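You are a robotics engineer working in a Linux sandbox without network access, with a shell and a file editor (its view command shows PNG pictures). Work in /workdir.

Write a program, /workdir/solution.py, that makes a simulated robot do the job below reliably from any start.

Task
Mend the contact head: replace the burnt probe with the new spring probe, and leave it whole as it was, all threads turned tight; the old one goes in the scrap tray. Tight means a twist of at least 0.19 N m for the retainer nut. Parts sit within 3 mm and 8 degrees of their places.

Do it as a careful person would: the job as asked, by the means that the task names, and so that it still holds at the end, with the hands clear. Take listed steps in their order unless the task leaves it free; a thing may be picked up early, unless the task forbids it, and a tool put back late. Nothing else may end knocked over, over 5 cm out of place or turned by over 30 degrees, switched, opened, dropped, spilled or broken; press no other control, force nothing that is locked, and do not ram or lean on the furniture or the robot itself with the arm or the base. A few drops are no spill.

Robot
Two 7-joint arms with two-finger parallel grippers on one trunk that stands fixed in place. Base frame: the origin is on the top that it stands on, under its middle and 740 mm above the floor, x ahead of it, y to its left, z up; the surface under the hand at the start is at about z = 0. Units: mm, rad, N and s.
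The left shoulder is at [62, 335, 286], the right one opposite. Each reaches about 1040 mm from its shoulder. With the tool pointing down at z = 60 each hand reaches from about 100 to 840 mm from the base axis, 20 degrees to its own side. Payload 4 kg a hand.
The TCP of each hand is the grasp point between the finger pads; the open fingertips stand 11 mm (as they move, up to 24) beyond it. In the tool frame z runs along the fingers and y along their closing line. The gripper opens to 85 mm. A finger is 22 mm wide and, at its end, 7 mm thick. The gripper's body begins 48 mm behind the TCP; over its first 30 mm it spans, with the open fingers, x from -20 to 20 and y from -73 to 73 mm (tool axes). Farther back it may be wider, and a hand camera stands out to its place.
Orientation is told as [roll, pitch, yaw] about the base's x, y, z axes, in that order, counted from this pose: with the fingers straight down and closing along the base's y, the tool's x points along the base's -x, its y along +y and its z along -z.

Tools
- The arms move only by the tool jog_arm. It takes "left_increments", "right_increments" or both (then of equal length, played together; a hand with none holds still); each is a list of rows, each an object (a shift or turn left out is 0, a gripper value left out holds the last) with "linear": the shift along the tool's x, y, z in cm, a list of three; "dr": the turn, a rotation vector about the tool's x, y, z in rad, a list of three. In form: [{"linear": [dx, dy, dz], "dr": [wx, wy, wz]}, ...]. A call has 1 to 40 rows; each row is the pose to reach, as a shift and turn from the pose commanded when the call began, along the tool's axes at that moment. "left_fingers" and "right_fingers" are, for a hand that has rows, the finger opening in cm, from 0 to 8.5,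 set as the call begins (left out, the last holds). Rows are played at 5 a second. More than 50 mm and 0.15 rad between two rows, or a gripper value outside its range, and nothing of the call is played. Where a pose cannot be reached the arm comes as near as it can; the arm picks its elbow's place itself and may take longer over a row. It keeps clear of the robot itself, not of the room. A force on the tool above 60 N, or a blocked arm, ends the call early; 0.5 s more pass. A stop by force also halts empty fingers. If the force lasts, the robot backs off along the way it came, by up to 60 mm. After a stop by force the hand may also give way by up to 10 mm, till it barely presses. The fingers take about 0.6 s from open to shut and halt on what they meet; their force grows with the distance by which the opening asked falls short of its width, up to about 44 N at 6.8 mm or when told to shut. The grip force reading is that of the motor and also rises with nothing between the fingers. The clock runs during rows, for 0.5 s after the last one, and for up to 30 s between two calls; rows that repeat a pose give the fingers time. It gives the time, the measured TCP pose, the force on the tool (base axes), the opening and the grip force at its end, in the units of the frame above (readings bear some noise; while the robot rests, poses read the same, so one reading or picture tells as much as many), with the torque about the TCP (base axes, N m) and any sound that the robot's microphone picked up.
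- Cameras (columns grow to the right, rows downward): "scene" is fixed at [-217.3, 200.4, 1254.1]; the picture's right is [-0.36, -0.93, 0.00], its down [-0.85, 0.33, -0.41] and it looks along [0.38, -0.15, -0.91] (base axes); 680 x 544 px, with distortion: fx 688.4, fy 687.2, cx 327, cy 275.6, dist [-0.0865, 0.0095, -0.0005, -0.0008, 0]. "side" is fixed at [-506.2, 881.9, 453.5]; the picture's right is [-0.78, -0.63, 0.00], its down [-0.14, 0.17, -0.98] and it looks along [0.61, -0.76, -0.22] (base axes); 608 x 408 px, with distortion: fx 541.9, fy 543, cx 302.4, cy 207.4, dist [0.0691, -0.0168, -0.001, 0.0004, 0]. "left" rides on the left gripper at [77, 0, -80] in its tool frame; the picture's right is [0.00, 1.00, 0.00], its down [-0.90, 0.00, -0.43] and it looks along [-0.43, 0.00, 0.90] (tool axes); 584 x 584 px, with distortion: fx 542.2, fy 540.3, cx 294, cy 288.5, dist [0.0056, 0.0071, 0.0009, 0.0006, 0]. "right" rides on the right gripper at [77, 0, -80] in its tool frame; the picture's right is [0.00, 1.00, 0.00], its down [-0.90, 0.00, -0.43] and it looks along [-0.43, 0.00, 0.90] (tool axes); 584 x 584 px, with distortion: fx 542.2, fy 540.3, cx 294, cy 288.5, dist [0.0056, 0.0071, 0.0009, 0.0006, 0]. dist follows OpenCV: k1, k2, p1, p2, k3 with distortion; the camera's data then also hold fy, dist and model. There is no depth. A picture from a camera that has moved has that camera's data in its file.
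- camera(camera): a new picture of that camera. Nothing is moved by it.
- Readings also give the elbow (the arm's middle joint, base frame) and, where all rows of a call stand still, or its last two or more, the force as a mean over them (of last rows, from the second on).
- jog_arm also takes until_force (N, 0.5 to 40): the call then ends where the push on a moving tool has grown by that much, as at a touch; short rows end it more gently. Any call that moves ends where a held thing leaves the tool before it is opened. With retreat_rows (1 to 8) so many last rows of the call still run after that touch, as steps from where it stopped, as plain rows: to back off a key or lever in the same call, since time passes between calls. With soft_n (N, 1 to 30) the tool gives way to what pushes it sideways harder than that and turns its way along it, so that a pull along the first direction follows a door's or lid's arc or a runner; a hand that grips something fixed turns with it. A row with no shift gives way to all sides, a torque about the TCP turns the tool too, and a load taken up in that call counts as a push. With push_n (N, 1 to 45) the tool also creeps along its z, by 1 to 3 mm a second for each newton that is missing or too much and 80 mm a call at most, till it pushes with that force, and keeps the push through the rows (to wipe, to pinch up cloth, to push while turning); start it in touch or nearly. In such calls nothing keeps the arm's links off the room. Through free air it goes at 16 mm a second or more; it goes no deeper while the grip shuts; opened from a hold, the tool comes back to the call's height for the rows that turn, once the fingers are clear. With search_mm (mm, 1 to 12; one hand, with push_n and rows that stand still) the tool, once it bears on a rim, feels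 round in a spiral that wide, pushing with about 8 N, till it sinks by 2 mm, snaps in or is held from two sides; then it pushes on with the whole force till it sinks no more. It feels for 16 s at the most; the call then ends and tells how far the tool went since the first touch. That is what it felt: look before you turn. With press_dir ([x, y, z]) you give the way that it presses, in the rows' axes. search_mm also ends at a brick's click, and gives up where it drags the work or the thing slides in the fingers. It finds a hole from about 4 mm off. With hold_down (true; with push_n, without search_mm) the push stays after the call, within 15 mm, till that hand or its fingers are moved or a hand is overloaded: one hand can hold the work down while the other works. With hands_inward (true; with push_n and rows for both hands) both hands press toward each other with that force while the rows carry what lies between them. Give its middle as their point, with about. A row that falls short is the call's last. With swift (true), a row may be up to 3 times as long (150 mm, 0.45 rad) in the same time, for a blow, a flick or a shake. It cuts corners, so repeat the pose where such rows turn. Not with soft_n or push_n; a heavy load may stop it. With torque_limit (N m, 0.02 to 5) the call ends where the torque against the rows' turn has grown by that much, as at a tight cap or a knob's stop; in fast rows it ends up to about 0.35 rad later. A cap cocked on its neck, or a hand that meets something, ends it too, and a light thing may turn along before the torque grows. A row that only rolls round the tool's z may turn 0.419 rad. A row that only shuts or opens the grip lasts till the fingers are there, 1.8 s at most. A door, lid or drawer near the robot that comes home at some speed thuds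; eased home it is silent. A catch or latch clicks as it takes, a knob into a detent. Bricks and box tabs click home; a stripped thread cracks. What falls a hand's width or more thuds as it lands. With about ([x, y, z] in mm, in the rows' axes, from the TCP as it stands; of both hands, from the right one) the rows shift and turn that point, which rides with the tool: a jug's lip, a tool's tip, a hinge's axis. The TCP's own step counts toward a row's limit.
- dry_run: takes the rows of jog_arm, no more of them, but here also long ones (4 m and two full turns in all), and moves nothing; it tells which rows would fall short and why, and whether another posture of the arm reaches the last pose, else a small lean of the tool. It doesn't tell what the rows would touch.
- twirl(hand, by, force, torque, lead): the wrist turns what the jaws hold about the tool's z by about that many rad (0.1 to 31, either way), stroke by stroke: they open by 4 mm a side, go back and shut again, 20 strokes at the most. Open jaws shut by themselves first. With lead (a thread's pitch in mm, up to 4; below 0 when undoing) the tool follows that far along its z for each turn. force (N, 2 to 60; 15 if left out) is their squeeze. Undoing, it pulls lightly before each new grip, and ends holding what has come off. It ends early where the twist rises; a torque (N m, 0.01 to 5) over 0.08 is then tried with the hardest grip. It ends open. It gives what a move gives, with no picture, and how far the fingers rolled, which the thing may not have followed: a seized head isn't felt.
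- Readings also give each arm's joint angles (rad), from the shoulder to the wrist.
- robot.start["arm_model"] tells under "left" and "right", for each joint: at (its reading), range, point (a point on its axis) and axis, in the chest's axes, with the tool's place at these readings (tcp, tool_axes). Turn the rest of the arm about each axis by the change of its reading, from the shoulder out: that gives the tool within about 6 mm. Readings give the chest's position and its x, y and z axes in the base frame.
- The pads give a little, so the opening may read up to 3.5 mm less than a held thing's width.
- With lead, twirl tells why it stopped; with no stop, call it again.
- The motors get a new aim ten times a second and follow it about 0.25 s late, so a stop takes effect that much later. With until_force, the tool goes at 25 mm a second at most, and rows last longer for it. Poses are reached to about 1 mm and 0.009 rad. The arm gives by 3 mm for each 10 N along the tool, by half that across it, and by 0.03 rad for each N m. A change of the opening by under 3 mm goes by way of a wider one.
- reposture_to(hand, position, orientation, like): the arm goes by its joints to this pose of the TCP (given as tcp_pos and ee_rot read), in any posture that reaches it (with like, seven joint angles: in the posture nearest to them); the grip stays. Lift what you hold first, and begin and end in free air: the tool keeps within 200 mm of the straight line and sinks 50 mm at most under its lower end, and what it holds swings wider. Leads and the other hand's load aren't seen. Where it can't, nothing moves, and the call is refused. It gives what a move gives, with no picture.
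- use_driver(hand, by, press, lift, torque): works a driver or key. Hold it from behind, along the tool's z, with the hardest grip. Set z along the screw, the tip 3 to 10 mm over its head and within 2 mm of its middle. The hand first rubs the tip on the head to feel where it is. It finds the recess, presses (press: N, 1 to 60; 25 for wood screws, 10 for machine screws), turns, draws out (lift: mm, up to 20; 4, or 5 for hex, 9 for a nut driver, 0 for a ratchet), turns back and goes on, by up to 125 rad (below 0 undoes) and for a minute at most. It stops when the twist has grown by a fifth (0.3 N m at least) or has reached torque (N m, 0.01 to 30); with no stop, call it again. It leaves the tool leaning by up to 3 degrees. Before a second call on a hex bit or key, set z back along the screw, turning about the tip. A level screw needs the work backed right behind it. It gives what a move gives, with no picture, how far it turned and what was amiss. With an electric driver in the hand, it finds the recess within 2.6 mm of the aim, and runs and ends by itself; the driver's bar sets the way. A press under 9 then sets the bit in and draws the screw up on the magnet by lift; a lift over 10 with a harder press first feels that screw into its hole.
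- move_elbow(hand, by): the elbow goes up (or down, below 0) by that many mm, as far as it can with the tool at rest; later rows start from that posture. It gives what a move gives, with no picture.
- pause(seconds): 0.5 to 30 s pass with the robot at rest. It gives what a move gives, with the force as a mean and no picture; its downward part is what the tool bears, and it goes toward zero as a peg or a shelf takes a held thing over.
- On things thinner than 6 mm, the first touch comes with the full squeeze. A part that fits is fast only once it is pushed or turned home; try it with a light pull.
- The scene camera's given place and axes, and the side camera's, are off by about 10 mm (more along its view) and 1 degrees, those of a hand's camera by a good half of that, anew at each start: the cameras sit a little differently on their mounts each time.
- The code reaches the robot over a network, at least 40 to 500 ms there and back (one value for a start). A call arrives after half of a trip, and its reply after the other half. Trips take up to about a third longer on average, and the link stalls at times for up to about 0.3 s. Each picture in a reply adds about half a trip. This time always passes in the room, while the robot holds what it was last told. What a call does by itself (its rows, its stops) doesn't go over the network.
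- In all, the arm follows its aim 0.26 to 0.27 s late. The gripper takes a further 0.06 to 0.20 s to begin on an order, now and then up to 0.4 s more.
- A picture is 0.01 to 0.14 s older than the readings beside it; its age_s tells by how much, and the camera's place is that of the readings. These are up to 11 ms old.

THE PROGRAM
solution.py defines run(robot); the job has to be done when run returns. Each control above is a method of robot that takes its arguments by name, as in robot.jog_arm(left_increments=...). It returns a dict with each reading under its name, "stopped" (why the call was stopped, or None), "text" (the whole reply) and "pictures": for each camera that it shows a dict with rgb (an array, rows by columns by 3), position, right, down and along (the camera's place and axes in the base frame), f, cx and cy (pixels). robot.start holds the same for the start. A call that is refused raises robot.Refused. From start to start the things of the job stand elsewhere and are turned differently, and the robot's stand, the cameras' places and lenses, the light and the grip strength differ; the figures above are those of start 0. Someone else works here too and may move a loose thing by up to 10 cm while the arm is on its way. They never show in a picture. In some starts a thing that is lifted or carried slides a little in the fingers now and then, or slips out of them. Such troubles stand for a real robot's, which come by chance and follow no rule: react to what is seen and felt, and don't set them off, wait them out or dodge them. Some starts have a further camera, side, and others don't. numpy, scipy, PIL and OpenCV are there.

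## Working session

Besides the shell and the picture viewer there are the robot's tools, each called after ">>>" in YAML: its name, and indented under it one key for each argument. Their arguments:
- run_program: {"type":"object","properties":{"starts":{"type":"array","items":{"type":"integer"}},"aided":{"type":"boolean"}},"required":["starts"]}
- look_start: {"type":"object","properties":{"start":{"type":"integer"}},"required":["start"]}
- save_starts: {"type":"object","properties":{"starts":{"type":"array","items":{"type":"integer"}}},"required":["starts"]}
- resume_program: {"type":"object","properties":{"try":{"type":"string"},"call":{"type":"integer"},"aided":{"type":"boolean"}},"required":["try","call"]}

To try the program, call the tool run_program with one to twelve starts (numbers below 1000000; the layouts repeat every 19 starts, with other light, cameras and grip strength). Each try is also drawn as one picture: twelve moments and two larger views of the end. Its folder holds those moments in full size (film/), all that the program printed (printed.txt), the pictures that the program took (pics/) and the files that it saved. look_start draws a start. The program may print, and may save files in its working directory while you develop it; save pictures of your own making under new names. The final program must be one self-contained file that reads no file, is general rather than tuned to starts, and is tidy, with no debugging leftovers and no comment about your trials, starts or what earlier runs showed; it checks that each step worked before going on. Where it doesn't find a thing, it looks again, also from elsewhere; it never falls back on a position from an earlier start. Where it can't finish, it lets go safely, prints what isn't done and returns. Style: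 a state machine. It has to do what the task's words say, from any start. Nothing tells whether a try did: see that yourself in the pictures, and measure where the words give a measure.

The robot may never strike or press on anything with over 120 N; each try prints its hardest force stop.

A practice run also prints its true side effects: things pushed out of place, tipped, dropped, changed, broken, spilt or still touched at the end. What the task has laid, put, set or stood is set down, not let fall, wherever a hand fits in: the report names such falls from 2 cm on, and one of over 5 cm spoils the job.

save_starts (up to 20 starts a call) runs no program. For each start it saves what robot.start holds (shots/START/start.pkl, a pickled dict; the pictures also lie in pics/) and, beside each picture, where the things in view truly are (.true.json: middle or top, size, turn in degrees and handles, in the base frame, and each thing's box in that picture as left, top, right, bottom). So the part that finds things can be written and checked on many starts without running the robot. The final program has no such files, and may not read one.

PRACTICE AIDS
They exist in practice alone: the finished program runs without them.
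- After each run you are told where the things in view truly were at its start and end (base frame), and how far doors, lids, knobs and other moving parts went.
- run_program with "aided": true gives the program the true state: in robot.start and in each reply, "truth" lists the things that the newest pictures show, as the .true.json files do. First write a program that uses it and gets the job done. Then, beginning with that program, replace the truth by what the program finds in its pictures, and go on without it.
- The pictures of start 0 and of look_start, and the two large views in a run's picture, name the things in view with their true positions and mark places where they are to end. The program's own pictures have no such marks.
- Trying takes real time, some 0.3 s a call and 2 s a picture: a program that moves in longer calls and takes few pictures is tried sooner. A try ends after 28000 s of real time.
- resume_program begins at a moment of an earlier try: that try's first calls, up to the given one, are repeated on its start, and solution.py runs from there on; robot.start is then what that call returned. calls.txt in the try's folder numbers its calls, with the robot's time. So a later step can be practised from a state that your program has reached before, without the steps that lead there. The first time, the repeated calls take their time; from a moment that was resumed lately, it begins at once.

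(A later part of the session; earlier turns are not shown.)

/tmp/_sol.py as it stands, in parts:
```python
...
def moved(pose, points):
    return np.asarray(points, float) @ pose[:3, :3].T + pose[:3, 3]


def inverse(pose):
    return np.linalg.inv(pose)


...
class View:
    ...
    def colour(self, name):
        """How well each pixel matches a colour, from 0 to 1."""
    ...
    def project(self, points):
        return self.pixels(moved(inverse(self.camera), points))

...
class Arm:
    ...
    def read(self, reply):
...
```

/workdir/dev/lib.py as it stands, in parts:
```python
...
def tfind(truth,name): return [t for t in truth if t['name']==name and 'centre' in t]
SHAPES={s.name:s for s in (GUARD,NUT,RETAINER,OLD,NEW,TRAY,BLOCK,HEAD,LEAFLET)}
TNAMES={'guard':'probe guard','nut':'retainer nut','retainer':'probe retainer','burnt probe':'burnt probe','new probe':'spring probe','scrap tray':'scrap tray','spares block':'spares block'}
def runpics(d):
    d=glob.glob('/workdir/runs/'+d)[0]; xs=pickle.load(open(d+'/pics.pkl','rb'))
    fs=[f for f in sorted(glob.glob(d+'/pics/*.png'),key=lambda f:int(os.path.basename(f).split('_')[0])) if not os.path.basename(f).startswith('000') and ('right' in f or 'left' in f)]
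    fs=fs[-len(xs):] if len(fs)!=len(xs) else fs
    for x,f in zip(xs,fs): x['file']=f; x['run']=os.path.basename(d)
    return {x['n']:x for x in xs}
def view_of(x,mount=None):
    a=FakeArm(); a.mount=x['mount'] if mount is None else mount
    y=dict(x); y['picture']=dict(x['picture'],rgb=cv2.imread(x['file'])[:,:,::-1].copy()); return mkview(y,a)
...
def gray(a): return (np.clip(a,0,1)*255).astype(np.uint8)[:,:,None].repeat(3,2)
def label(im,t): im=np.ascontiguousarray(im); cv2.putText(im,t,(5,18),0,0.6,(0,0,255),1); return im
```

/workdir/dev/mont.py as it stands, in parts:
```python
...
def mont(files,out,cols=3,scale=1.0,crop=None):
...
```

>>> run_program:
  starts: [57,58,59,60,61,62,63,64,65,66,67,68]
  aided: true

```text
start 57: the program ran to its end; ended at 420 s after 114 calls; force stops 0; side effects: none; picture: runs/013_start57/film.png
truly, at the start (base frame, mm): spring probe middle [254.0, 194.0, 23.0], turned 139.0 degrees; probe retainer middle [190.0, 30.0, 67.0], turned -90.0 degrees; retainer nut middle [190.0, 30.0, 83.0], turned -90.0 degrees; probe guard middle [190.0, 30.0, 71.0], turned -90.0 degrees; scrap tray top [210.0, -220.0, 4.0], turned -90.0 degrees; leaflet middle [479.0, 150.0, 133.0], turned -84.0 degrees; spares block middle [190.0, 240.0, 8.0], turned -90.0 degrees; scrap tray middle [210.0, -220.0, 15.0], turned -90.0 degrees
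truly, at the end (base frame, mm): spring probe middle [190.0, 82.0, 55.0], turned -90.0 degrees; spring probe middle [190.0, 56.0, 55.0], turned -90.0 degrees; spring probe middle [254.0, 194.0, 23.0], turned 139.0 degrees; spring probe middle [190.0, -22.0, 55.0], turned -90.0 degrees; probe retainer middle [190.0, 30.0, 67.0], turned -90.0 degrees; retainer nut middle [190.0, 30.0, 90.0], turned 107.0 degrees; probe guard middle [291.0, 15.0, 31.0], turned -88.0 degrees; burnt probe middle [190.0, 4.0, 55.0], turned -90.0 degrees; scrap tray top [210.0, -220.0, 4.0], turned -90.0 degrees; spares block middle [190.0, 240.0, 8.0], turned -90.0 degrees; scrap tray middle [210.0, -220.0, 15.0], turned -90.0 degrees; leaflet middle [479.0, 150.0, 133.0], turned -84.0 degrees
guard ([291.0, 15.0, 31.0], -88.0, 0, [0.0, 62.0])
nut ([190.0, 30.0, 90.0], 107.0, 0, [79.0, 102.0])
419.2 114 ['remove_guard: dropped on purpose', 'remove_nut: dropped on purpose']

start 58: the program ran to its end; ended at 428 s after 107 calls; force stops 0; side effects: none; picture: runs/013_start58/film.png
truly, at the start (base frame, mm): spring probe middle [219.0, 190.0, 23.0], turned -150.0 degrees; spring probe middle [290.0, 78.0, 55.0], turned -90.0 degrees; probe retainer middle [290.0, 130.0, 67.0], turned -90.0 degrees; retainer nut middle [290.0, 130.0, 83.0], turned -90.0 degrees; probe guard middle [290.0, 130.0, 71.0], turned -90.0 degrees; burnt probe middle [290.0, 104.0, 55.0], turned -90.0 degrees; scrap tray top [310.0, -120.0, 4.0], turned -90.0 degrees; leaflet middle [503.0, 122.0, 133.0], turned -84.0 degrees; scrap tray middle [310.0, -120.0, 15.0], turned -90.0 degrees; spares block middle [290.0, 340.0, 8.0], turned -90.0 degrees
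truly, at the end (base frame, mm): spring probe middle [290.0, 182.0, 55.0], turned -90.0 degrees; spring probe middle [290.0, 156.0, 55.0], turned -90.0 degrees; spring probe middle [218.0, 209.0, 6.0], turned -178.0 degrees; spring probe middle [290.0, 78.0, 55.0], turned -90.0 degrees; probe retainer middle [290.0, 130.0, 67.0], turned -90.0 degrees; retainer nut middle [290.0, 130.0, 90.0], turned 107.0 degrees; probe guard middle [100.0, 113.0, 20.0], turned -82.0 degrees; burnt probe middle [290.0, 104.0, 55.0], turned -90.0 degrees; scrap tray top [310.0, -120.0, 4.0], turned -90.0 degrees; leaflet middle [503.0, 122.0, 133.0], turned -84.0 degrees; spares block middle [290.0, 340.0, 8.0], turned -90.0 degrees; scrap tray middle [310.0, -120.0, 15.0], turned -90.0 degrees
guard ([100.0, 113.0, 20.0], -82.0, 90, [0.0, 40.0])
nut ([290.0, 130.0, 90.0], 107.0, 0, [79.0, 102.0])
427.0 107 ['remove_guard: dropped on purpose', 'remove_nut: dropped on purpose']

start 59: the program ran to its end; ended at 641 s after 222 calls; force stops 0; side effects: none; picture: runs/013_start59/film.png
truly, at the start (base frame, mm): spring probe middle [240.0, 32.0, 55.0], turned -90.0 degrees; spring probe middle [240.0, 6.0, 55.0], turned -90.0 degrees; spring probe middle [195.0, 231.0, 23.0], turned 65.0 degrees; spring probe middle [240.0, -72.0, 55.0], turned -90.0 degrees; probe retainer middle [240.0, -20.0, 67.0], turned -90.0 degrees; retainer nut middle [240.0, -20.0, 83.0], turned -90.0 degrees; probe guard middle [240.0, -20.0, 71.0], turned -90.0 degrees; burnt probe middle [240.0, -46.0, 55.0], turned -90.0 degrees; scrap tray top [260.0, -270.0, 4.0], turned -90.0 degrees; leaflet middle [468.0, -86.0, 133.0], turned -77.0 degrees; scrap tray middle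 [260.0, -270.0, 15.0], turned -90.0 degrees; spares block middle [240.0, 190.0, 8.0], turned -90.0 degrees
truly, at the end (base frame, mm): spring probe middle [240.0, 32.0, 55.0], turned -90.0 degrees; spring probe middle [240.0, 6.0, 55.0], turned -90.0 degrees; spring probe middle [168.0, 59.0, 6.0], turned 179.0 degrees; spring probe middle [240.0, -72.0, 55.0], turned -90.0 degrees; probe retainer middle [316.0, -28.0, 5.0], turned -79.0 degrees; retainer nut middle [350.0, -189.0, 12.0], turned -129.0 degrees; probe guard middle [137.0, 18.0, 20.0], turned -62.0 degrees; burnt probe middle [240.0, -160.0, 23.0], turned -134.0 degrees; scrap tray top [260.0, -270.0, 4.0], turned -90.0 degrees; spares block middle [240.0, 190.0, 8.0], turned -90.0 degrees; leaflet middle [469.0, -86.0, 133.0], turned -77.0 degrees; scrap tray middle [260.0, -270.0, 15.0], turned -90.0 degrees
guard ([137.0, 18.0, 20.0], -62.0, 90, [0.0, 40.0])
nut ([350.0, -189.0, 12.0], -129.0, 90, [-5.0, 28.0])
retainer ([316.0, -28.0, 5.0], -79.0, 180, [0.0, 10.0])
burnt probe ([240.0, -160.0, 23.0], -134.0, 0, [0.0, 46.0])
new probe ([168.0, 59.0, 6.0], 179.0, 90, [-2.0, 14.0])
640.3 222 ['remove_guard: dropped on purpose', 'remove_nut: dropped on purpose', 'remove_retainer: dropped on purpose', 'scrap_burnt_probe: dropped on purpose', 'fit_new_probe: dropped on purpose']

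start 60: the program ran to its end; ended at 600 s after 224 calls; force stops 0; side effects: none; picture: runs/013_start60/film.png
truly, at the start (base frame, mm): spring probe middle [518.0, -10.0, 55.0], turned 0.0 degrees; spring probe middle [544.0, -10.0, 55.0], turned 0.0 degrees; spring probe middle [512.0, -69.0, 23.0], turned -168.0 degrees; spring probe middle [622.0, -10.0, 55.0], turned 0.0 degrees; probe retainer middle [570.0, -10.0, 67.0], turned 0.0 degrees; retainer nut middle [570.0, -10.0, 83.0], turned 0.0 degrees; probe guard middle [570.0, -10.0, 71.0], turned 0.0 degrees; burnt probe middle [596.0, -10.0, 55.0], turned 0.0 degrees; scrap tray top [820.0, 10.0, 4.0], turned 0.0 degrees; leaflet middle [537.0, 199.0, 133.0], turned 1.0 degrees; spares block middle [360.0, -10.0, 8.0], turned 0.0 degrees
truly, at the end (base frame, mm): spring probe middle [518.0, -10.0, 55.0], turned 0.0 degrees; spring probe middle [544.0, -10.0, 55.0], turned 0.0 degrees; spring probe middle [523.0, -85.0, 6.0], turned 175.0 degrees; spring probe middle [622.0, -10.0, 55.0], turned 0.0 degrees; probe retainer middle [496.0, -109.0, 5.0], turned -42.0 degrees; retainer nut middle [827.0, -132.0, 11.0], turned 18.0 degrees; probe guard middle [625.0, -97.0, 20.0], turned 14.0 degrees; burnt probe middle [698.0, -3.0, 6.0], turned 89.0 degrees; scrap tray top [820.0, 10.0, 4.0], turned 0.0 degrees
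guard ([624.0, -94.0, 20.0], 12.0, 90, [0.0, 40.0])
nut ([827.0, -132.0, 11.0], 18.0, 67, [-8.0, 31.0])
retainer ([496.0, -109.0, 5.0], -42.0, 180, [0.0, 10.0])
burnt probe ([698.0, -3.0, 6.0], 89.0, 90, [0.0, 13.0])
599.4 224 ['remove_guard: dropped on purpose', 'remove_nut: dropped on purpose', 'remove_retainer: dropped on purpose', 'scrap_burnt_probe: dropped on purpose', 'fit_new_probe: the new probe is not to be seen']

start 61: the program ran to its end; ended at 637 s after 214 calls; force stops 0; side effects: ch burnt was dropped, not set down; picture: runs/013_start61/film.png
truly, at the start (base frame, mm): spring probe middle [518.0, -10.0, 55.0], turned 0.0 degrees; spring probe middle [544.0, -10.0, 55.0], turned 0.0 degrees; spring probe middle [442.0, -46.0, 23.0], turned -100.0 degrees; spring probe middle [622.0, -10.0, 55.0], turned 0.0 degrees; probe retainer middle [570.0, -10.0, 67.0], turned 0.0 degrees; retainer nut middle [570.0, -10.0, 83.0], turned 0.0 degrees; probe guard middle [570.0, -10.0, 71.0], turned 0.0 degrees; burnt probe middle [596.0, -10.0, 55.0], turned 0.0 degrees; scrap tray top [820.0, 10.0, 4.0], turned 0.0 degrees; spares block middle [360.0, -10.0, 8.0], turned 0.0 degrees
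truly, at the end (base frame, mm): spring probe middle [518.0, -10.0, 55.0], turned 0.0 degrees; spring probe middle [544.0, -10.0, 55.0], turned 0.0 degrees; spring probe middle [602.0, -96.0, 6.0], turned 170.0 degrees; spring probe middle [622.0, -10.0, 55.0], turned 0.0 degrees; probe retainer middle [679.0, -97.0, 5.0], turned 3.0 degrees; retainer nut middle [528.0, 67.0, 12.0], turned 26.0 degrees; probe guard middle [588.0, -205.0, 20.0], turned -10.0 degrees; burnt probe middle [705.0, 1.0, 6.0], turned 93.0 degrees; scrap tray top [820.0, 10.0, 4.0], turned 0.0 degrees; spares block middle [360.0, -10.0, 8.0], turned 0.0 degrees; scrap tray middle [820.0, 10.0, 15.0], turned 0.0 degrees; leaflet middle [683.0, 231.0, 133.0], turned 6.0 degrees
guard ([588.0, -205.0, 20.0], -10.0, 90, [0.0, 40.0])
nut ([528.0, 67.0, 12.0], 26.0, 180, [0.0, 23.0])
retainer ([679.0, -97.0, 5.0], 3.0, 0, [0.0, 10.0])
burnt probe ([705.0, 1.0, 6.0], 93.0, 90, [-2.0, 14.0])
new probe ([602.0, -96.0, 6.0], 170.0, 90, [-2.0, 15.0])
636.5 214 ['remove_guard: dropped on purpose', 'remove_nut: dropped on purpose', 'remove_retainer: dropped on purpose', 'scrap_burnt_probe: dropped on purpose', 'fit_new_probe: dropped on purpose']

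start 62: the program ran to its end; ended at 669 s after 237 calls; force stops 0; side effects: none; picture: runs/013_start62/film.png
truly, at the start (base frame, mm): spring probe middle [253.0, -197.0, 55.0], turned -45.0 degrees; spring probe middle [272.0, -215.0, 55.0], turned -45.0 degrees; spring probe middle [351.0, -198.0, 23.0], turned -26.0 degrees; probe retainer middle [290.0, -233.0, 67.0], turned -45.0 degrees; retainer nut middle [290.0, -233.0, 83.0], turned -45.0 degrees; probe guard middle [290.0, -233.0, 71.0], turned -45.0 degrees; scrap tray top [481.0, -396.0, 4.0], turned -45.0 degrees; leaflet middle [504.0, -53.0, 133.0], turned -41.0 degrees; scrap tray middle [481.0, -396.0, 15.0], turned -45.0 degrees
truly, at the end (base frame, mm): spring probe middle [253.0, -197.0, 55.0], turned -45.0 degrees; spring probe middle [272.0, -215.0, 55.0], turned -45.0 degrees; spring probe middle [378.0, -196.0, 6.0], turned -64.0 degrees; spring probe middle [327.0, -270.0, 55.0], turned -45.0 degrees; probe retainer middle [286.0, -142.0, 5.0], turned -46.0 degrees; retainer nut middle [-37.0, -143.0, 12.0], turned 22.0 degrees; probe guard middle [425.0, -285.0, 20.0], turned -129.0 degrees; burnt probe middle [317.0, -261.0, 69.0], turned -42.0 degrees; scrap tray top [486.0, -404.0, 4.0], turned -43.0 degrees; leaflet middle [504.0, -53.0, 133.0], turned -41.0 degrees; scrap tray middle [486.0, -404.0, 15.0], turned -43.0 degrees
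guard ([425.0, -285.0, 20.0], -129.0, 90, [0.0, 40.0])
nut ([-37.0, -143.0, 12.0], 22.0, 90, [-5.0, 28.0])
retainer ([286.0, -142.0, 5.0], -46.0, 0, [0.0, 10.0])
burnt probe ([317.0, -261.0, 69.0], -42.0, 0, [46.0, 92.0])
new probe ([378.0, -196.0, 6.0], -64.0, 90, [-2.0, 14.0])
668.9 237 ['remove_guard: dropped on purpose', 'remove_nut: dropped on purpose', 'remove_retainer: dropped on purpose', 'scrap_burnt_probe: dropped on purpose', 'fit_new_probe: dropped on purpose']

start 63: the program ran to its end; ended at 649 s after 199 calls; force stops 0; side effects: none; picture: runs/013_start63/film.png
truly, at the start (base frame, mm): spring probe middle [418.0, -10.0, 55.0], turned 0.0 degrees; spring probe middle [444.0, -10.0, 55.0], turned 0.0 degrees; spring probe middle [499.0, 47.0, 23.0], turned 144.0 degrees; spring probe middle [522.0, -10.0, 55.0], turned 0.0 degrees; probe retainer middle [470.0, -10.0, 67.0], turned 0.0 degrees; retainer nut middle [470.0, -10.0, 83.0], turned 0.0 degrees; probe guard middle [470.0, -10.0, 71.0], turned 0.0 degrees; burnt probe middle [496.0, -10.0, 55.0], turned 0.0 degrees; scrap tray top [720.0, 10.0, 4.0], turned 0.0 degrees; leaflet middle [596.0, 232.0, 133.0], turned 17.0 degrees; spares block middle [260.0, -10.0, 8.0], turned 0.0 degrees; scrap tray middle [720.0, 10.0, 15.0], turned 0.0 degrees
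truly, at the end (base frame, mm): spring probe middle [418.0, -10.0, 55.0], turned 0.0 degrees; spring probe middle [444.0, -10.0, 55.0], turned 0.0 degrees; spring probe middle [496.0, -1.0, 69.0], turned 71.0 degrees; spring probe middle [522.0, -10.0, 55.0], turned 0.0 degrees; probe retainer middle [478.0, -216.0, 5.0], turned -12.0 degrees; retainer nut middle [573.0, 93.0, 11.0], turned -171.0 degrees; probe guard middle [471.0, -71.0, 35.0], turned 0.0 degrees; burnt probe middle [609.0, 4.0, 6.0], turned 78.0 degrees; scrap tray top [720.0, 10.0, 4.0], turned 0.0 degrees; leaflet middle [596.0, 232.0, 133.0], turned 17.0 degrees; spares block middle [260.0, -10.0, 8.0], turned 0.0 degrees; scrap tray middle [720.0, 10.0, 15.0], turned 0.0 degrees
guard ([472.0, -70.0, 35.0], 0.0, 49, [0.0, 71.0])
nut ([573.0, 93.0, 11.0], -171.0, 67, [-8.0, 31.0])
retainer ([478.0, -216.0, 5.0], -12.0, 0, [0.0, 10.0])
burnt probe ([609.0, 4.0, 6.0], 78.0, 90, [-2.0, 15.0])
new probe ([496.0, -1.0, 69.0], 71.0, 0, [46.0, 92.0])
648.0 199 ['remove_guard: dropped on purpose', 'remove_nut: dropped on purpose', 'remove_retainer: dropped on purpose', 'scrap_burnt_probe: dropped on purpose', 'fit_new_probe: dropped on purpose']

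start 64: the program ran to its end; ended at 602 s after 218 calls; force stops 0; side effects: ch burnt was dropped, not set down; picture: runs/013_start64/film.png
truly, at the start (base frame, mm): spring probe middle [240.0, 132.0, 55.0], turned -90.0 degrees; spring probe middle [310.0, 0.0, 23.0], turned -88.0 degrees; probe retainer middle [240.0, 80.0, 67.0], turned -90.0 degrees; retainer nut middle [240.0, 80.0, 83.0], turned -90.0 degrees; probe guard middle [240.0, 80.0, 71.0], turned -90.0 degrees; scrap tray top [260.0, -170.0, 4.0], turned -90.0 degrees; leaflet middle [561.0, 195.0, 133.0], turned -89.0 degrees; spares block middle [240.0, 290.0, 8.0], turned -90.0 degrees; scrap tray middle [260.0, -170.0, 15.0], turned -90.0 degrees
truly, at the end (base frame, mm): spring probe middle [240.0, 132.0, 55.0], turned -90.0 degrees; spring probe middle [240.0, 106.0, 55.0], turned -90.0 degrees; spring probe middle [240.0, 54.0, 55.0], turned -16.0 degrees; spring probe middle [240.0, 28.0, 55.0], turned -90.0 degrees; probe retainer middle [344.0, 122.0, 5.0], turned -64.0 degrees; retainer nut middle [278.0, -525.0, 12.0], turned 52.0 degrees; probe guard middle [158.0, 103.0, 20.0], turned -94.0 degrees; burnt probe middle [243.0, -40.0, 10.0], turned -1.0 degrees; scrap tray middle [260.0, -170.0, 15.0], turned -90.0 degrees; spares block middle [240.0, 290.0, 8.0], turned -90.0 degrees; leaflet middle [561.0, 195.0, 133.0], turned -89.0 degrees
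guard ([158.0, 103.0, 20.0], -94.0, 90, [0.0, 40.0])
nut ([278.0, -525.0, 12.0], 52.0, 0, [0.0, 23.0])
retainer ([344.0, 122.0, 5.0], -64.0, 0, [0.0, 10.0])
burnt probe ([243.0, -40.0, 10.0], -1.0, 80, [-3.0, 22.0])
new probe ([240.0, 54.0, 55.0], -16.0, 0, [32.0, 78.0])
602.2 218 ['remove_guard: dropped on purpose', 'remove_nut: dropped on purpose', 'remove_retainer: dropped on purpose', 'scrap_burnt_probe: dropped on purpose', 'fit_new_probe: dropped on purpose']

start 65: the program ran to its end; ended at 445 s after 108 calls; force stops 0; side effects: none; picture: runs/013_start65/film.png
truly, at the start (base frame, mm): spring probe middle [240.0, 132.0, 55.0], turned -90.0 degrees; spring probe middle [240.0, 106.0, 55.0], turned -90.0 degrees; spring probe middle [59.0, 159.0, 23.0], turned -160.0 degrees; spring probe middle [240.0, 28.0, 55.0], turned -90.0 degrees; probe retainer middle [240.0, 80.0, 67.0], turned -90.0 degrees; retainer nut middle [240.0, 80.0, 83.0], turned -90.0 degrees; probe guard middle [240.0, 80.0, 71.0], turned -90.0 degrees; burnt probe middle [240.0, 54.0, 55.0], turned -90.0 degrees; scrap tray top [260.0, -170.0, 4.0], turned -90.0 degrees; leaflet middle [511.0, -33.0, 133.0], turned -79.0 degrees; scrap tray middle [260.0, -170.0, 15.0], turned -90.0 degrees
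truly, at the end (base frame, mm): spring probe middle [240.0, 132.0, 55.0], turned -90.0 degrees; spring probe middle [240.0, 106.0, 55.0], turned -90.0 degrees; spring probe middle [59.0, 159.0, 23.0], turned -160.0 degrees; spring probe middle [240.0, 28.0, 55.0], turned -90.0 degrees; probe retainer middle [240.0, 80.0, 67.0], turned -90.0 degrees; retainer nut middle [240.0, 80.0, 90.0], turned 124.0 degrees; probe guard middle [318.0, 188.0, 31.0], turned -65.0 degrees; burnt probe middle [240.0, 54.0, 55.0], turned -90.0 degrees; scrap tray top [260.0, -170.0, 4.0], turned -90.0 degrees; spares block middle [240.0, 290.0, 8.0], turned -90.0 degrees; scrap tray middle [260.0, -170.0, 15.0], turned -90.0 degrees; leaflet middle [511.0, -33.0, 133.0], turned -79.0 degrees
guard ([318.0, 188.0, 31.0], -65.0, 0, [0.0, 62.0])
nut ([240.0, 80.0, 90.0], 124.0, 0, [79.0, 102.0])
444.1 108 ['remove_guard: dropped on purpose', 'remove_nut: dropped on purpose']

start 66: the program ran to its end; ended at 144 s after 67 calls; force stops 0; side effects: none; picture: runs/013_start66/film.png
truly, at the start (base frame, mm): spring probe middle [418.0, -10.0, 55.0], turned 0.0 degrees; spring probe middle [444.0, -10.0, 55.0], turned 0.0 degrees; spring probe middle [219.0, -92.0, 23.0], turned 57.0 degrees; spring probe middle [522.0, -10.0, 55.0], turned 0.0 degrees; probe retainer middle [470.0, -10.0, 67.0], turned 0.0 degrees; retainer nut middle [470.0, -10.0, 83.0], turned 0.0 degrees; probe guard middle [470.0, -10.0, 71.0], turned 0.0 degrees; burnt probe middle [496.0, -10.0, 55.0], turned 0.0 degrees; scrap tray top [720.0, 10.0, 4.0], turned 0.0 degrees; leaflet middle [445.0, 209.0, 133.0], turned -1.0 degrees; spares block middle [260.0, -10.0, 8.0],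 turned 0.0 degrees; scrap tray middle [720.0, 10.0, 15.0], turned 0.0 degrees
truly, at the end (base frame, mm): spring probe middle [418.0, -10.0, 55.0], turned 0.0 degrees; spring probe middle [444.0, -10.0, 55.0], turned 0.0 degrees; spring probe middle [219.0, -92.0, 23.0], turned 57.0 degrees; spring probe middle [522.0, -10.0, 55.0], turned 0.0 degrees; probe retainer middle [470.0, -10.0, 67.0], turned 0.0 degrees; retainer nut middle [470.0, -10.0, 83.0], turned 0.0 degrees; probe guard middle [470.0, -10.0, 72.0], turned 0.0 degrees; burnt probe middle [496.0, -10.0, 55.0], turned 0.0 degrees; scrap tray top [720.0, 10.0, 4.0], turned 0.0 degrees; leaflet middle [445.0, 209.0, 133.0], turned -1.0 degrees; spares block middle [260.0, -10.0, 8.0], turned 0.0 degrees; scrap tray middle [720.0, 10.0, 15.0], turned 0.0 degrees
guard ([470.0, -10.0, 72.0], 0.0, 0, [41.0, 103.0])
143.7 67 ['remove_guard: dropped on purpose']

start 67: the program ran to its end; ended at 480 s after 135 calls; force stops 0; side effects: none; picture: runs/013_start67/film.png
truly, at the start (base frame, mm): spring probe middle [290.0, 82.0, 55.0], turned -90.0 degrees; spring probe middle [290.0, 56.0, 55.0], turned -90.0 degrees; spring probe middle [230.0, 187.0, 23.0], turned -124.0 degrees; probe retainer middle [290.0, 30.0, 67.0], turned -90.0 degrees; retainer nut middle [290.0, 30.0, 83.0], turned -90.0 degrees; probe guard middle [290.0, 30.0, 71.0], turned -90.0 degrees; scrap tray top [310.0, -220.0, 4.0], turned -90.0 degrees; leaflet middle [597.0, 101.0, 133.0], turned -92.0 degrees; spares block middle [290.0, 240.0, 8.0], turned -90.0 degrees; scrap tray middle [310.0, -220.0, 15.0], turned -90.0 degrees
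truly, at the end (base frame, mm): spring probe middle [290.0, 82.0, 55.0], turned -91.0 degrees; spring probe middle [290.0, 56.0, 55.0], turned -90.0 degrees; spring probe middle [230.0, 187.0, 23.0], turned -124.0 degrees; spring probe middle [290.0, -22.0, 55.0], turned -90.0 degrees; probe retainer middle [290.0, 31.0, 67.0], turned -90.0 degrees; retainer nut middle [373.0, 114.0, 12.0], turned -70.0 degrees; probe guard middle [421.0, 32.0, 31.0], turned -91.0 degrees; burnt probe middle [290.0, 4.0, 55.0], turned -90.0 degrees; scrap tray top [310.0, -220.0, 4.0], turned -90.0 degrees; spares block middle [290.0, 240.0, 8.0], turned -90.0 degrees; scrap tray middle [310.0, -220.0, 15.0], turned -90.0 degrees; leaflet middle [597.0, 101.0, 133.0], turned -92.0 degrees
guard ([418.0, 32.0, 31.0], -89.0, 0, [0.0, 62.0])
nut ([373.0, 114.0, 12.0], -70.0, 90, [-5.0, 28.0])
retainer ([290.0, 31.0, 67.0], -90.0, 0, [62.0, 72.0])
479.4 135 ['remove_guard: dropped on purpose', 'remove_nut: dropped on purpose', 'remove_retainer: dropped on purpose']

start 68: the program ran to its end; ended at 176 s after 71 calls; force stops 0; side effects: none; picture: runs/013_start68/film.png
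truly, at the start (base frame, mm): spring probe middle [240.0, 32.0, 55.0], turned -90.0 degrees; spring probe middle [240.0, 6.0, 55.0], turned -90.0 degrees; spring probe middle [131.0, 234.0, 23.0], turned -112.0 degrees; spring probe middle [240.0, -72.0, 55.0], turned -90.0 degrees; probe retainer middle [240.0, -20.0, 67.0], turned -90.0 degrees; retainer nut middle [240.0, -20.0, 83.0], turned -90.0 degrees; probe guard middle [240.0, -20.0, 71.0], turned -90.0 degrees; burnt probe middle [240.0, -46.0, 55.0], turned -90.0 degrees; leaflet middle [488.0, -105.0, 133.0], turned -104.0 degrees; spares block middle [240.0, 190.0, 8.0], turned -90.0 degrees; scrap tray middle [260.0, -270.0, 15.0], turned -90.0 degrees
truly, at the end (base frame, mm): spring probe middle [240.0, 32.0, 55.0], turned -90.0 degrees; spring probe middle [240.0, 6.0, 55.0], turned -90.0 degrees; spring probe middle [131.0, 234.0, 23.0], turned -112.0 degrees; spring probe middle [240.0, -72.0, 55.0], turned -90.0 degrees; probe retainer middle [240.0, -20.0, 67.0], turned -90.0 degrees; retainer nut middle [240.0, -20.0, 83.0], turned -90.0 degrees; probe guard middle [240.0, -23.0, 74.0], turned -90.0 degrees; burnt probe middle [240.0, -46.0, 55.0], turned -90.0 degrees; spares block middle [240.0, 190.0, 8.0], turned -90.0 degrees; scrap tray middle [260.0, -270.0, 15.0], turned -90.0 degrees; leaflet middle [488.0, -105.0, 133.0], turned -104.0 degrees
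guard ([240.0, -23.0, 74.0], -90.0, 2, [41.0, 108.0])
175.5 71 ['remove_guard: dropped on purpose']
```

```bash
cd /workdir && cat > dev/fallen.py <<'E'
exec(open('/workdir/dev/lib.py').read())
def cases(pattern,part):
    """groups of views of a fallen part: (run, truth, [x...])"""
    for d in sorted(glob.glob('/workdir/runs/'+pattern)):
        if not os.path.exists(d+'/pics.pkl'): continue
        xs=[x for x in runpics(os.path.basename(d)).values() if x['state']=='fallen '+part]
        if not xs: continue
        ts=[]
        for x in xs:
            c=[t for t in tfind(x['truth'],TNAMES[part]) if 'foot_top_z' in t]
            if part=='new probe':
                h=inverse(x['where']['contact head'])
                k=[t for t in c if not(abs(moved(h,t['centre'])[1])<2 and abs(t['foot_top_z'][0]-32)<2)]
                c=k
            ts.append(c[0] if c else None)
        t=next((t for t in ts[::-1] if t),None)
        if t: yield os.path.basename(d),t,xs
def crop(v,im,c,r):
    p=v.project(np.array(c,float)); z=moved(inverse(v.camera),c)[2]; s=int(r*540/z)
    M=np.float32([[100/s,0,100-p[0]*100/s],[0,100/s,100-p[1]*100/s]])
    return cv2.warpAffine(im,M,(200,200),flags=cv2.INTER_LINEAR)
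if __name__=='__main__':
    part=sys.argv[2]; r=float(sys.argv[3]); ims=[]; col=len(sys.argv)>4
    for run,t,xs in cases(sys.argv[1],part):
        row=[]; row2=[]
        for x in xs[-4:]:
            v=view_of(x); row.append(label(crop(v,v.rgb[:,:,::-1].copy(),t['centre'],r),'%s t%d'%(run[-2:],t['tilt'])))
            row2.append(crop(v,gray(v.colour(SHAPES[part].colour)),t['centre'],r))
        ims+=row+(row2 if col else [])
    mont.mont(ims,'/workdir/v/m.png',8,1.0)
E
python3 dev/fallen.py '013*' nut 30 c
```

```text
(no output)
```

View /workdir/v/m.png

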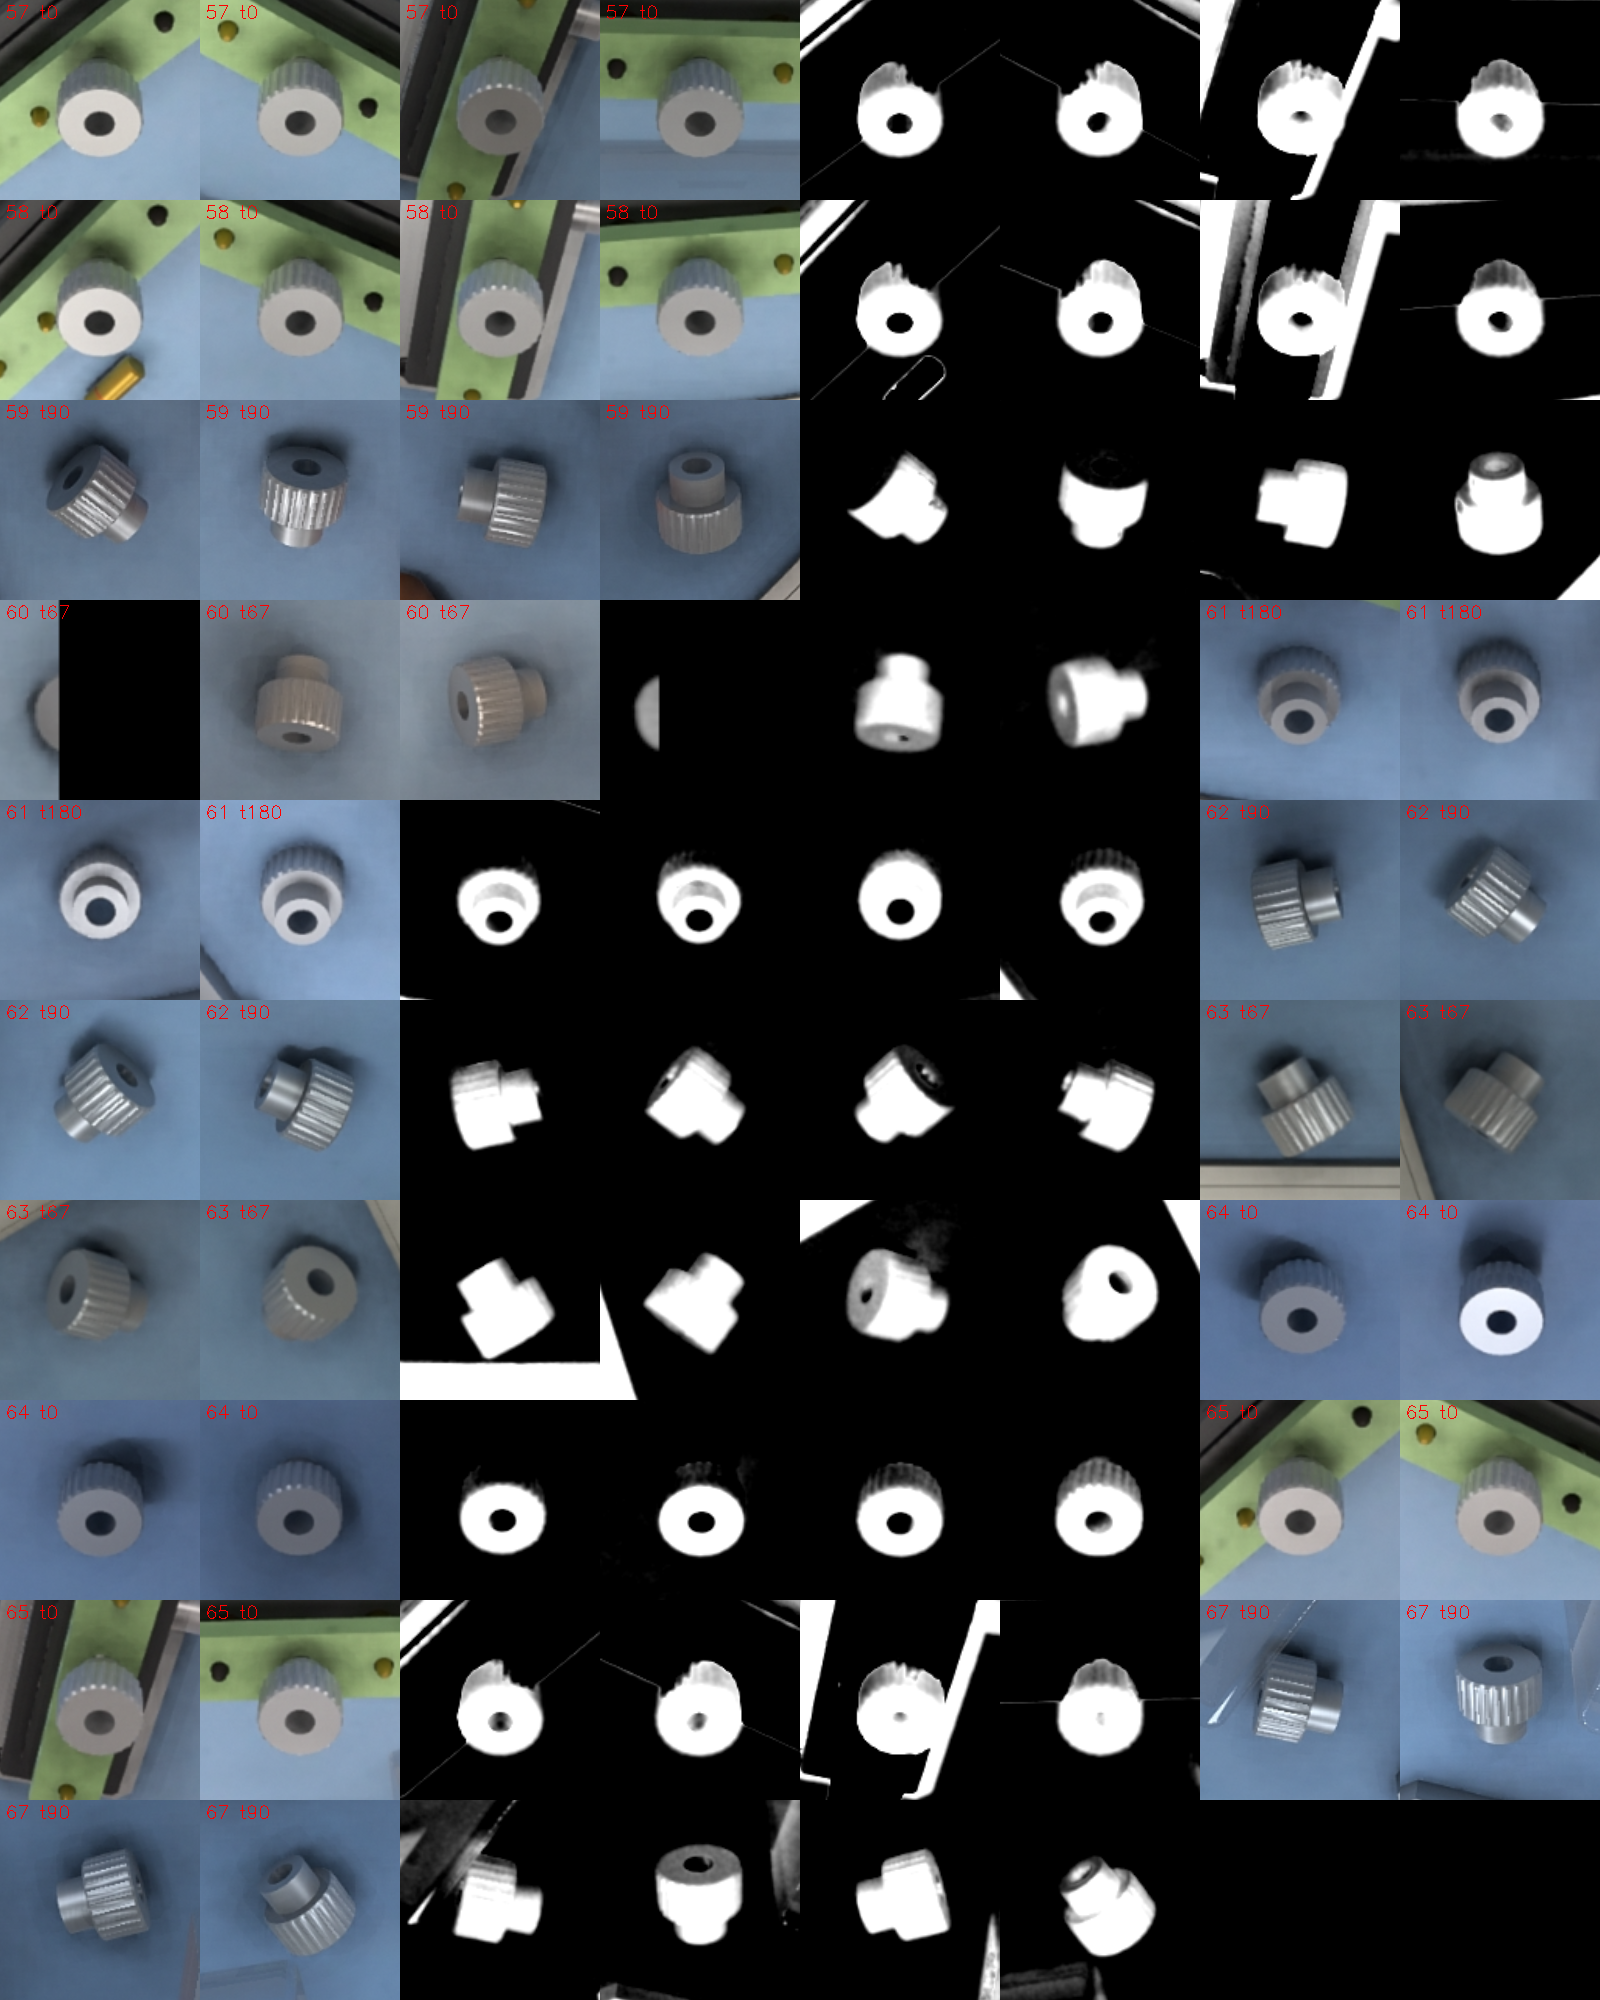

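```bash
cd /workdir && python3 dev/fallen.py '013*' 'burnt probe' 40 c && cp v/m.png v/m1.png && python3 dev/fallen.py '013*' 'retainer' 75 && cp v/m.png v/m2.png
```

```text
(no output)
```

View /workdir/v/m1.png

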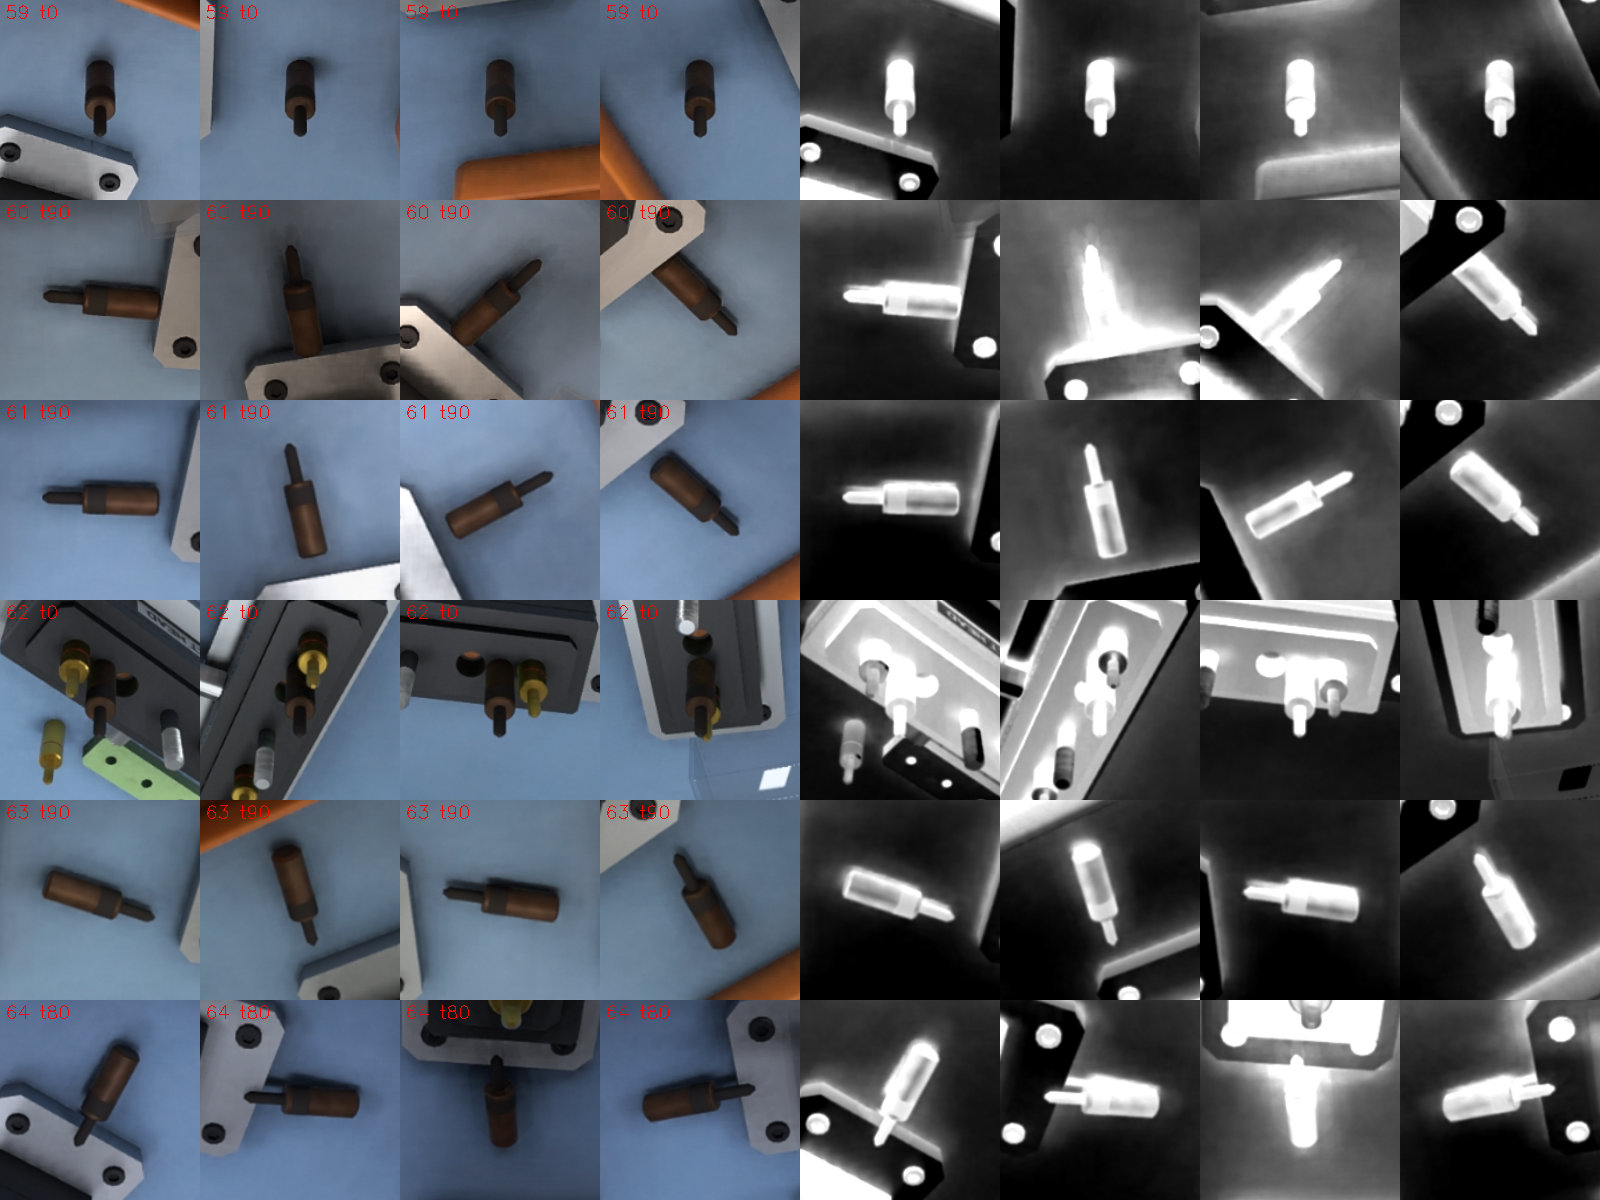

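View /workdir/v/m2.png

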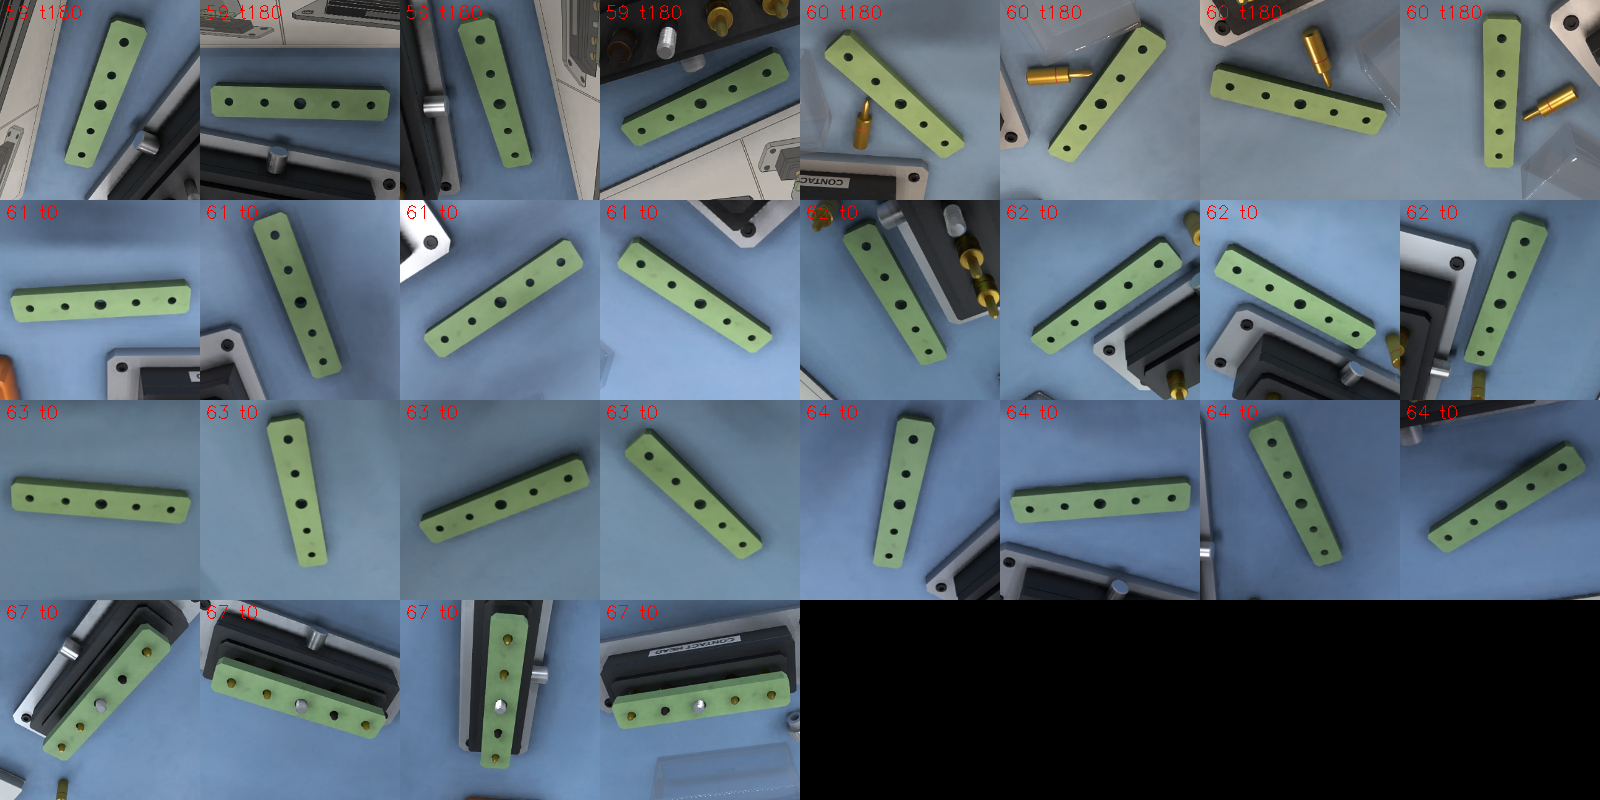

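```bash
cd /workdir && cat > dev/f2.py <<'E'
__name__='x'; exec(open('/workdir/dev/fallen.py').read())
part=sys.argv[2]; r=float(sys.argv[3]); k=float(sys.argv[4]); ims=[]
for run,t,xs in cases(sys.argv[1],part):
    for x in (xs[-4],xs[-2]):
        v=view_of(x); c=t['centre']
        ims+=[label(crop(v,v.rgb[:,:,::-1].copy(),c,r),'%s t%d'%(run[-2:],t['tilt'])),crop(v,gray(v.warm.astype(float)*k+0.2),c,r),crop(v,gray(v.verdant.astype(float)*k+0.5),c,r),crop(v,gray(v.light.astype(float)*0.4+0.7),c,r)]
mont.mont(ims,'/workdir/v/m.png',8,1.0)
E
python3 dev/f2.py '013*' 'burnt probe' 40 1.2 && cp v/m.png v/m1.png && python3 dev/f2.py '013*' guard 105 6 && cp v/m.png v/m2.png
```

```text
(no output)
```

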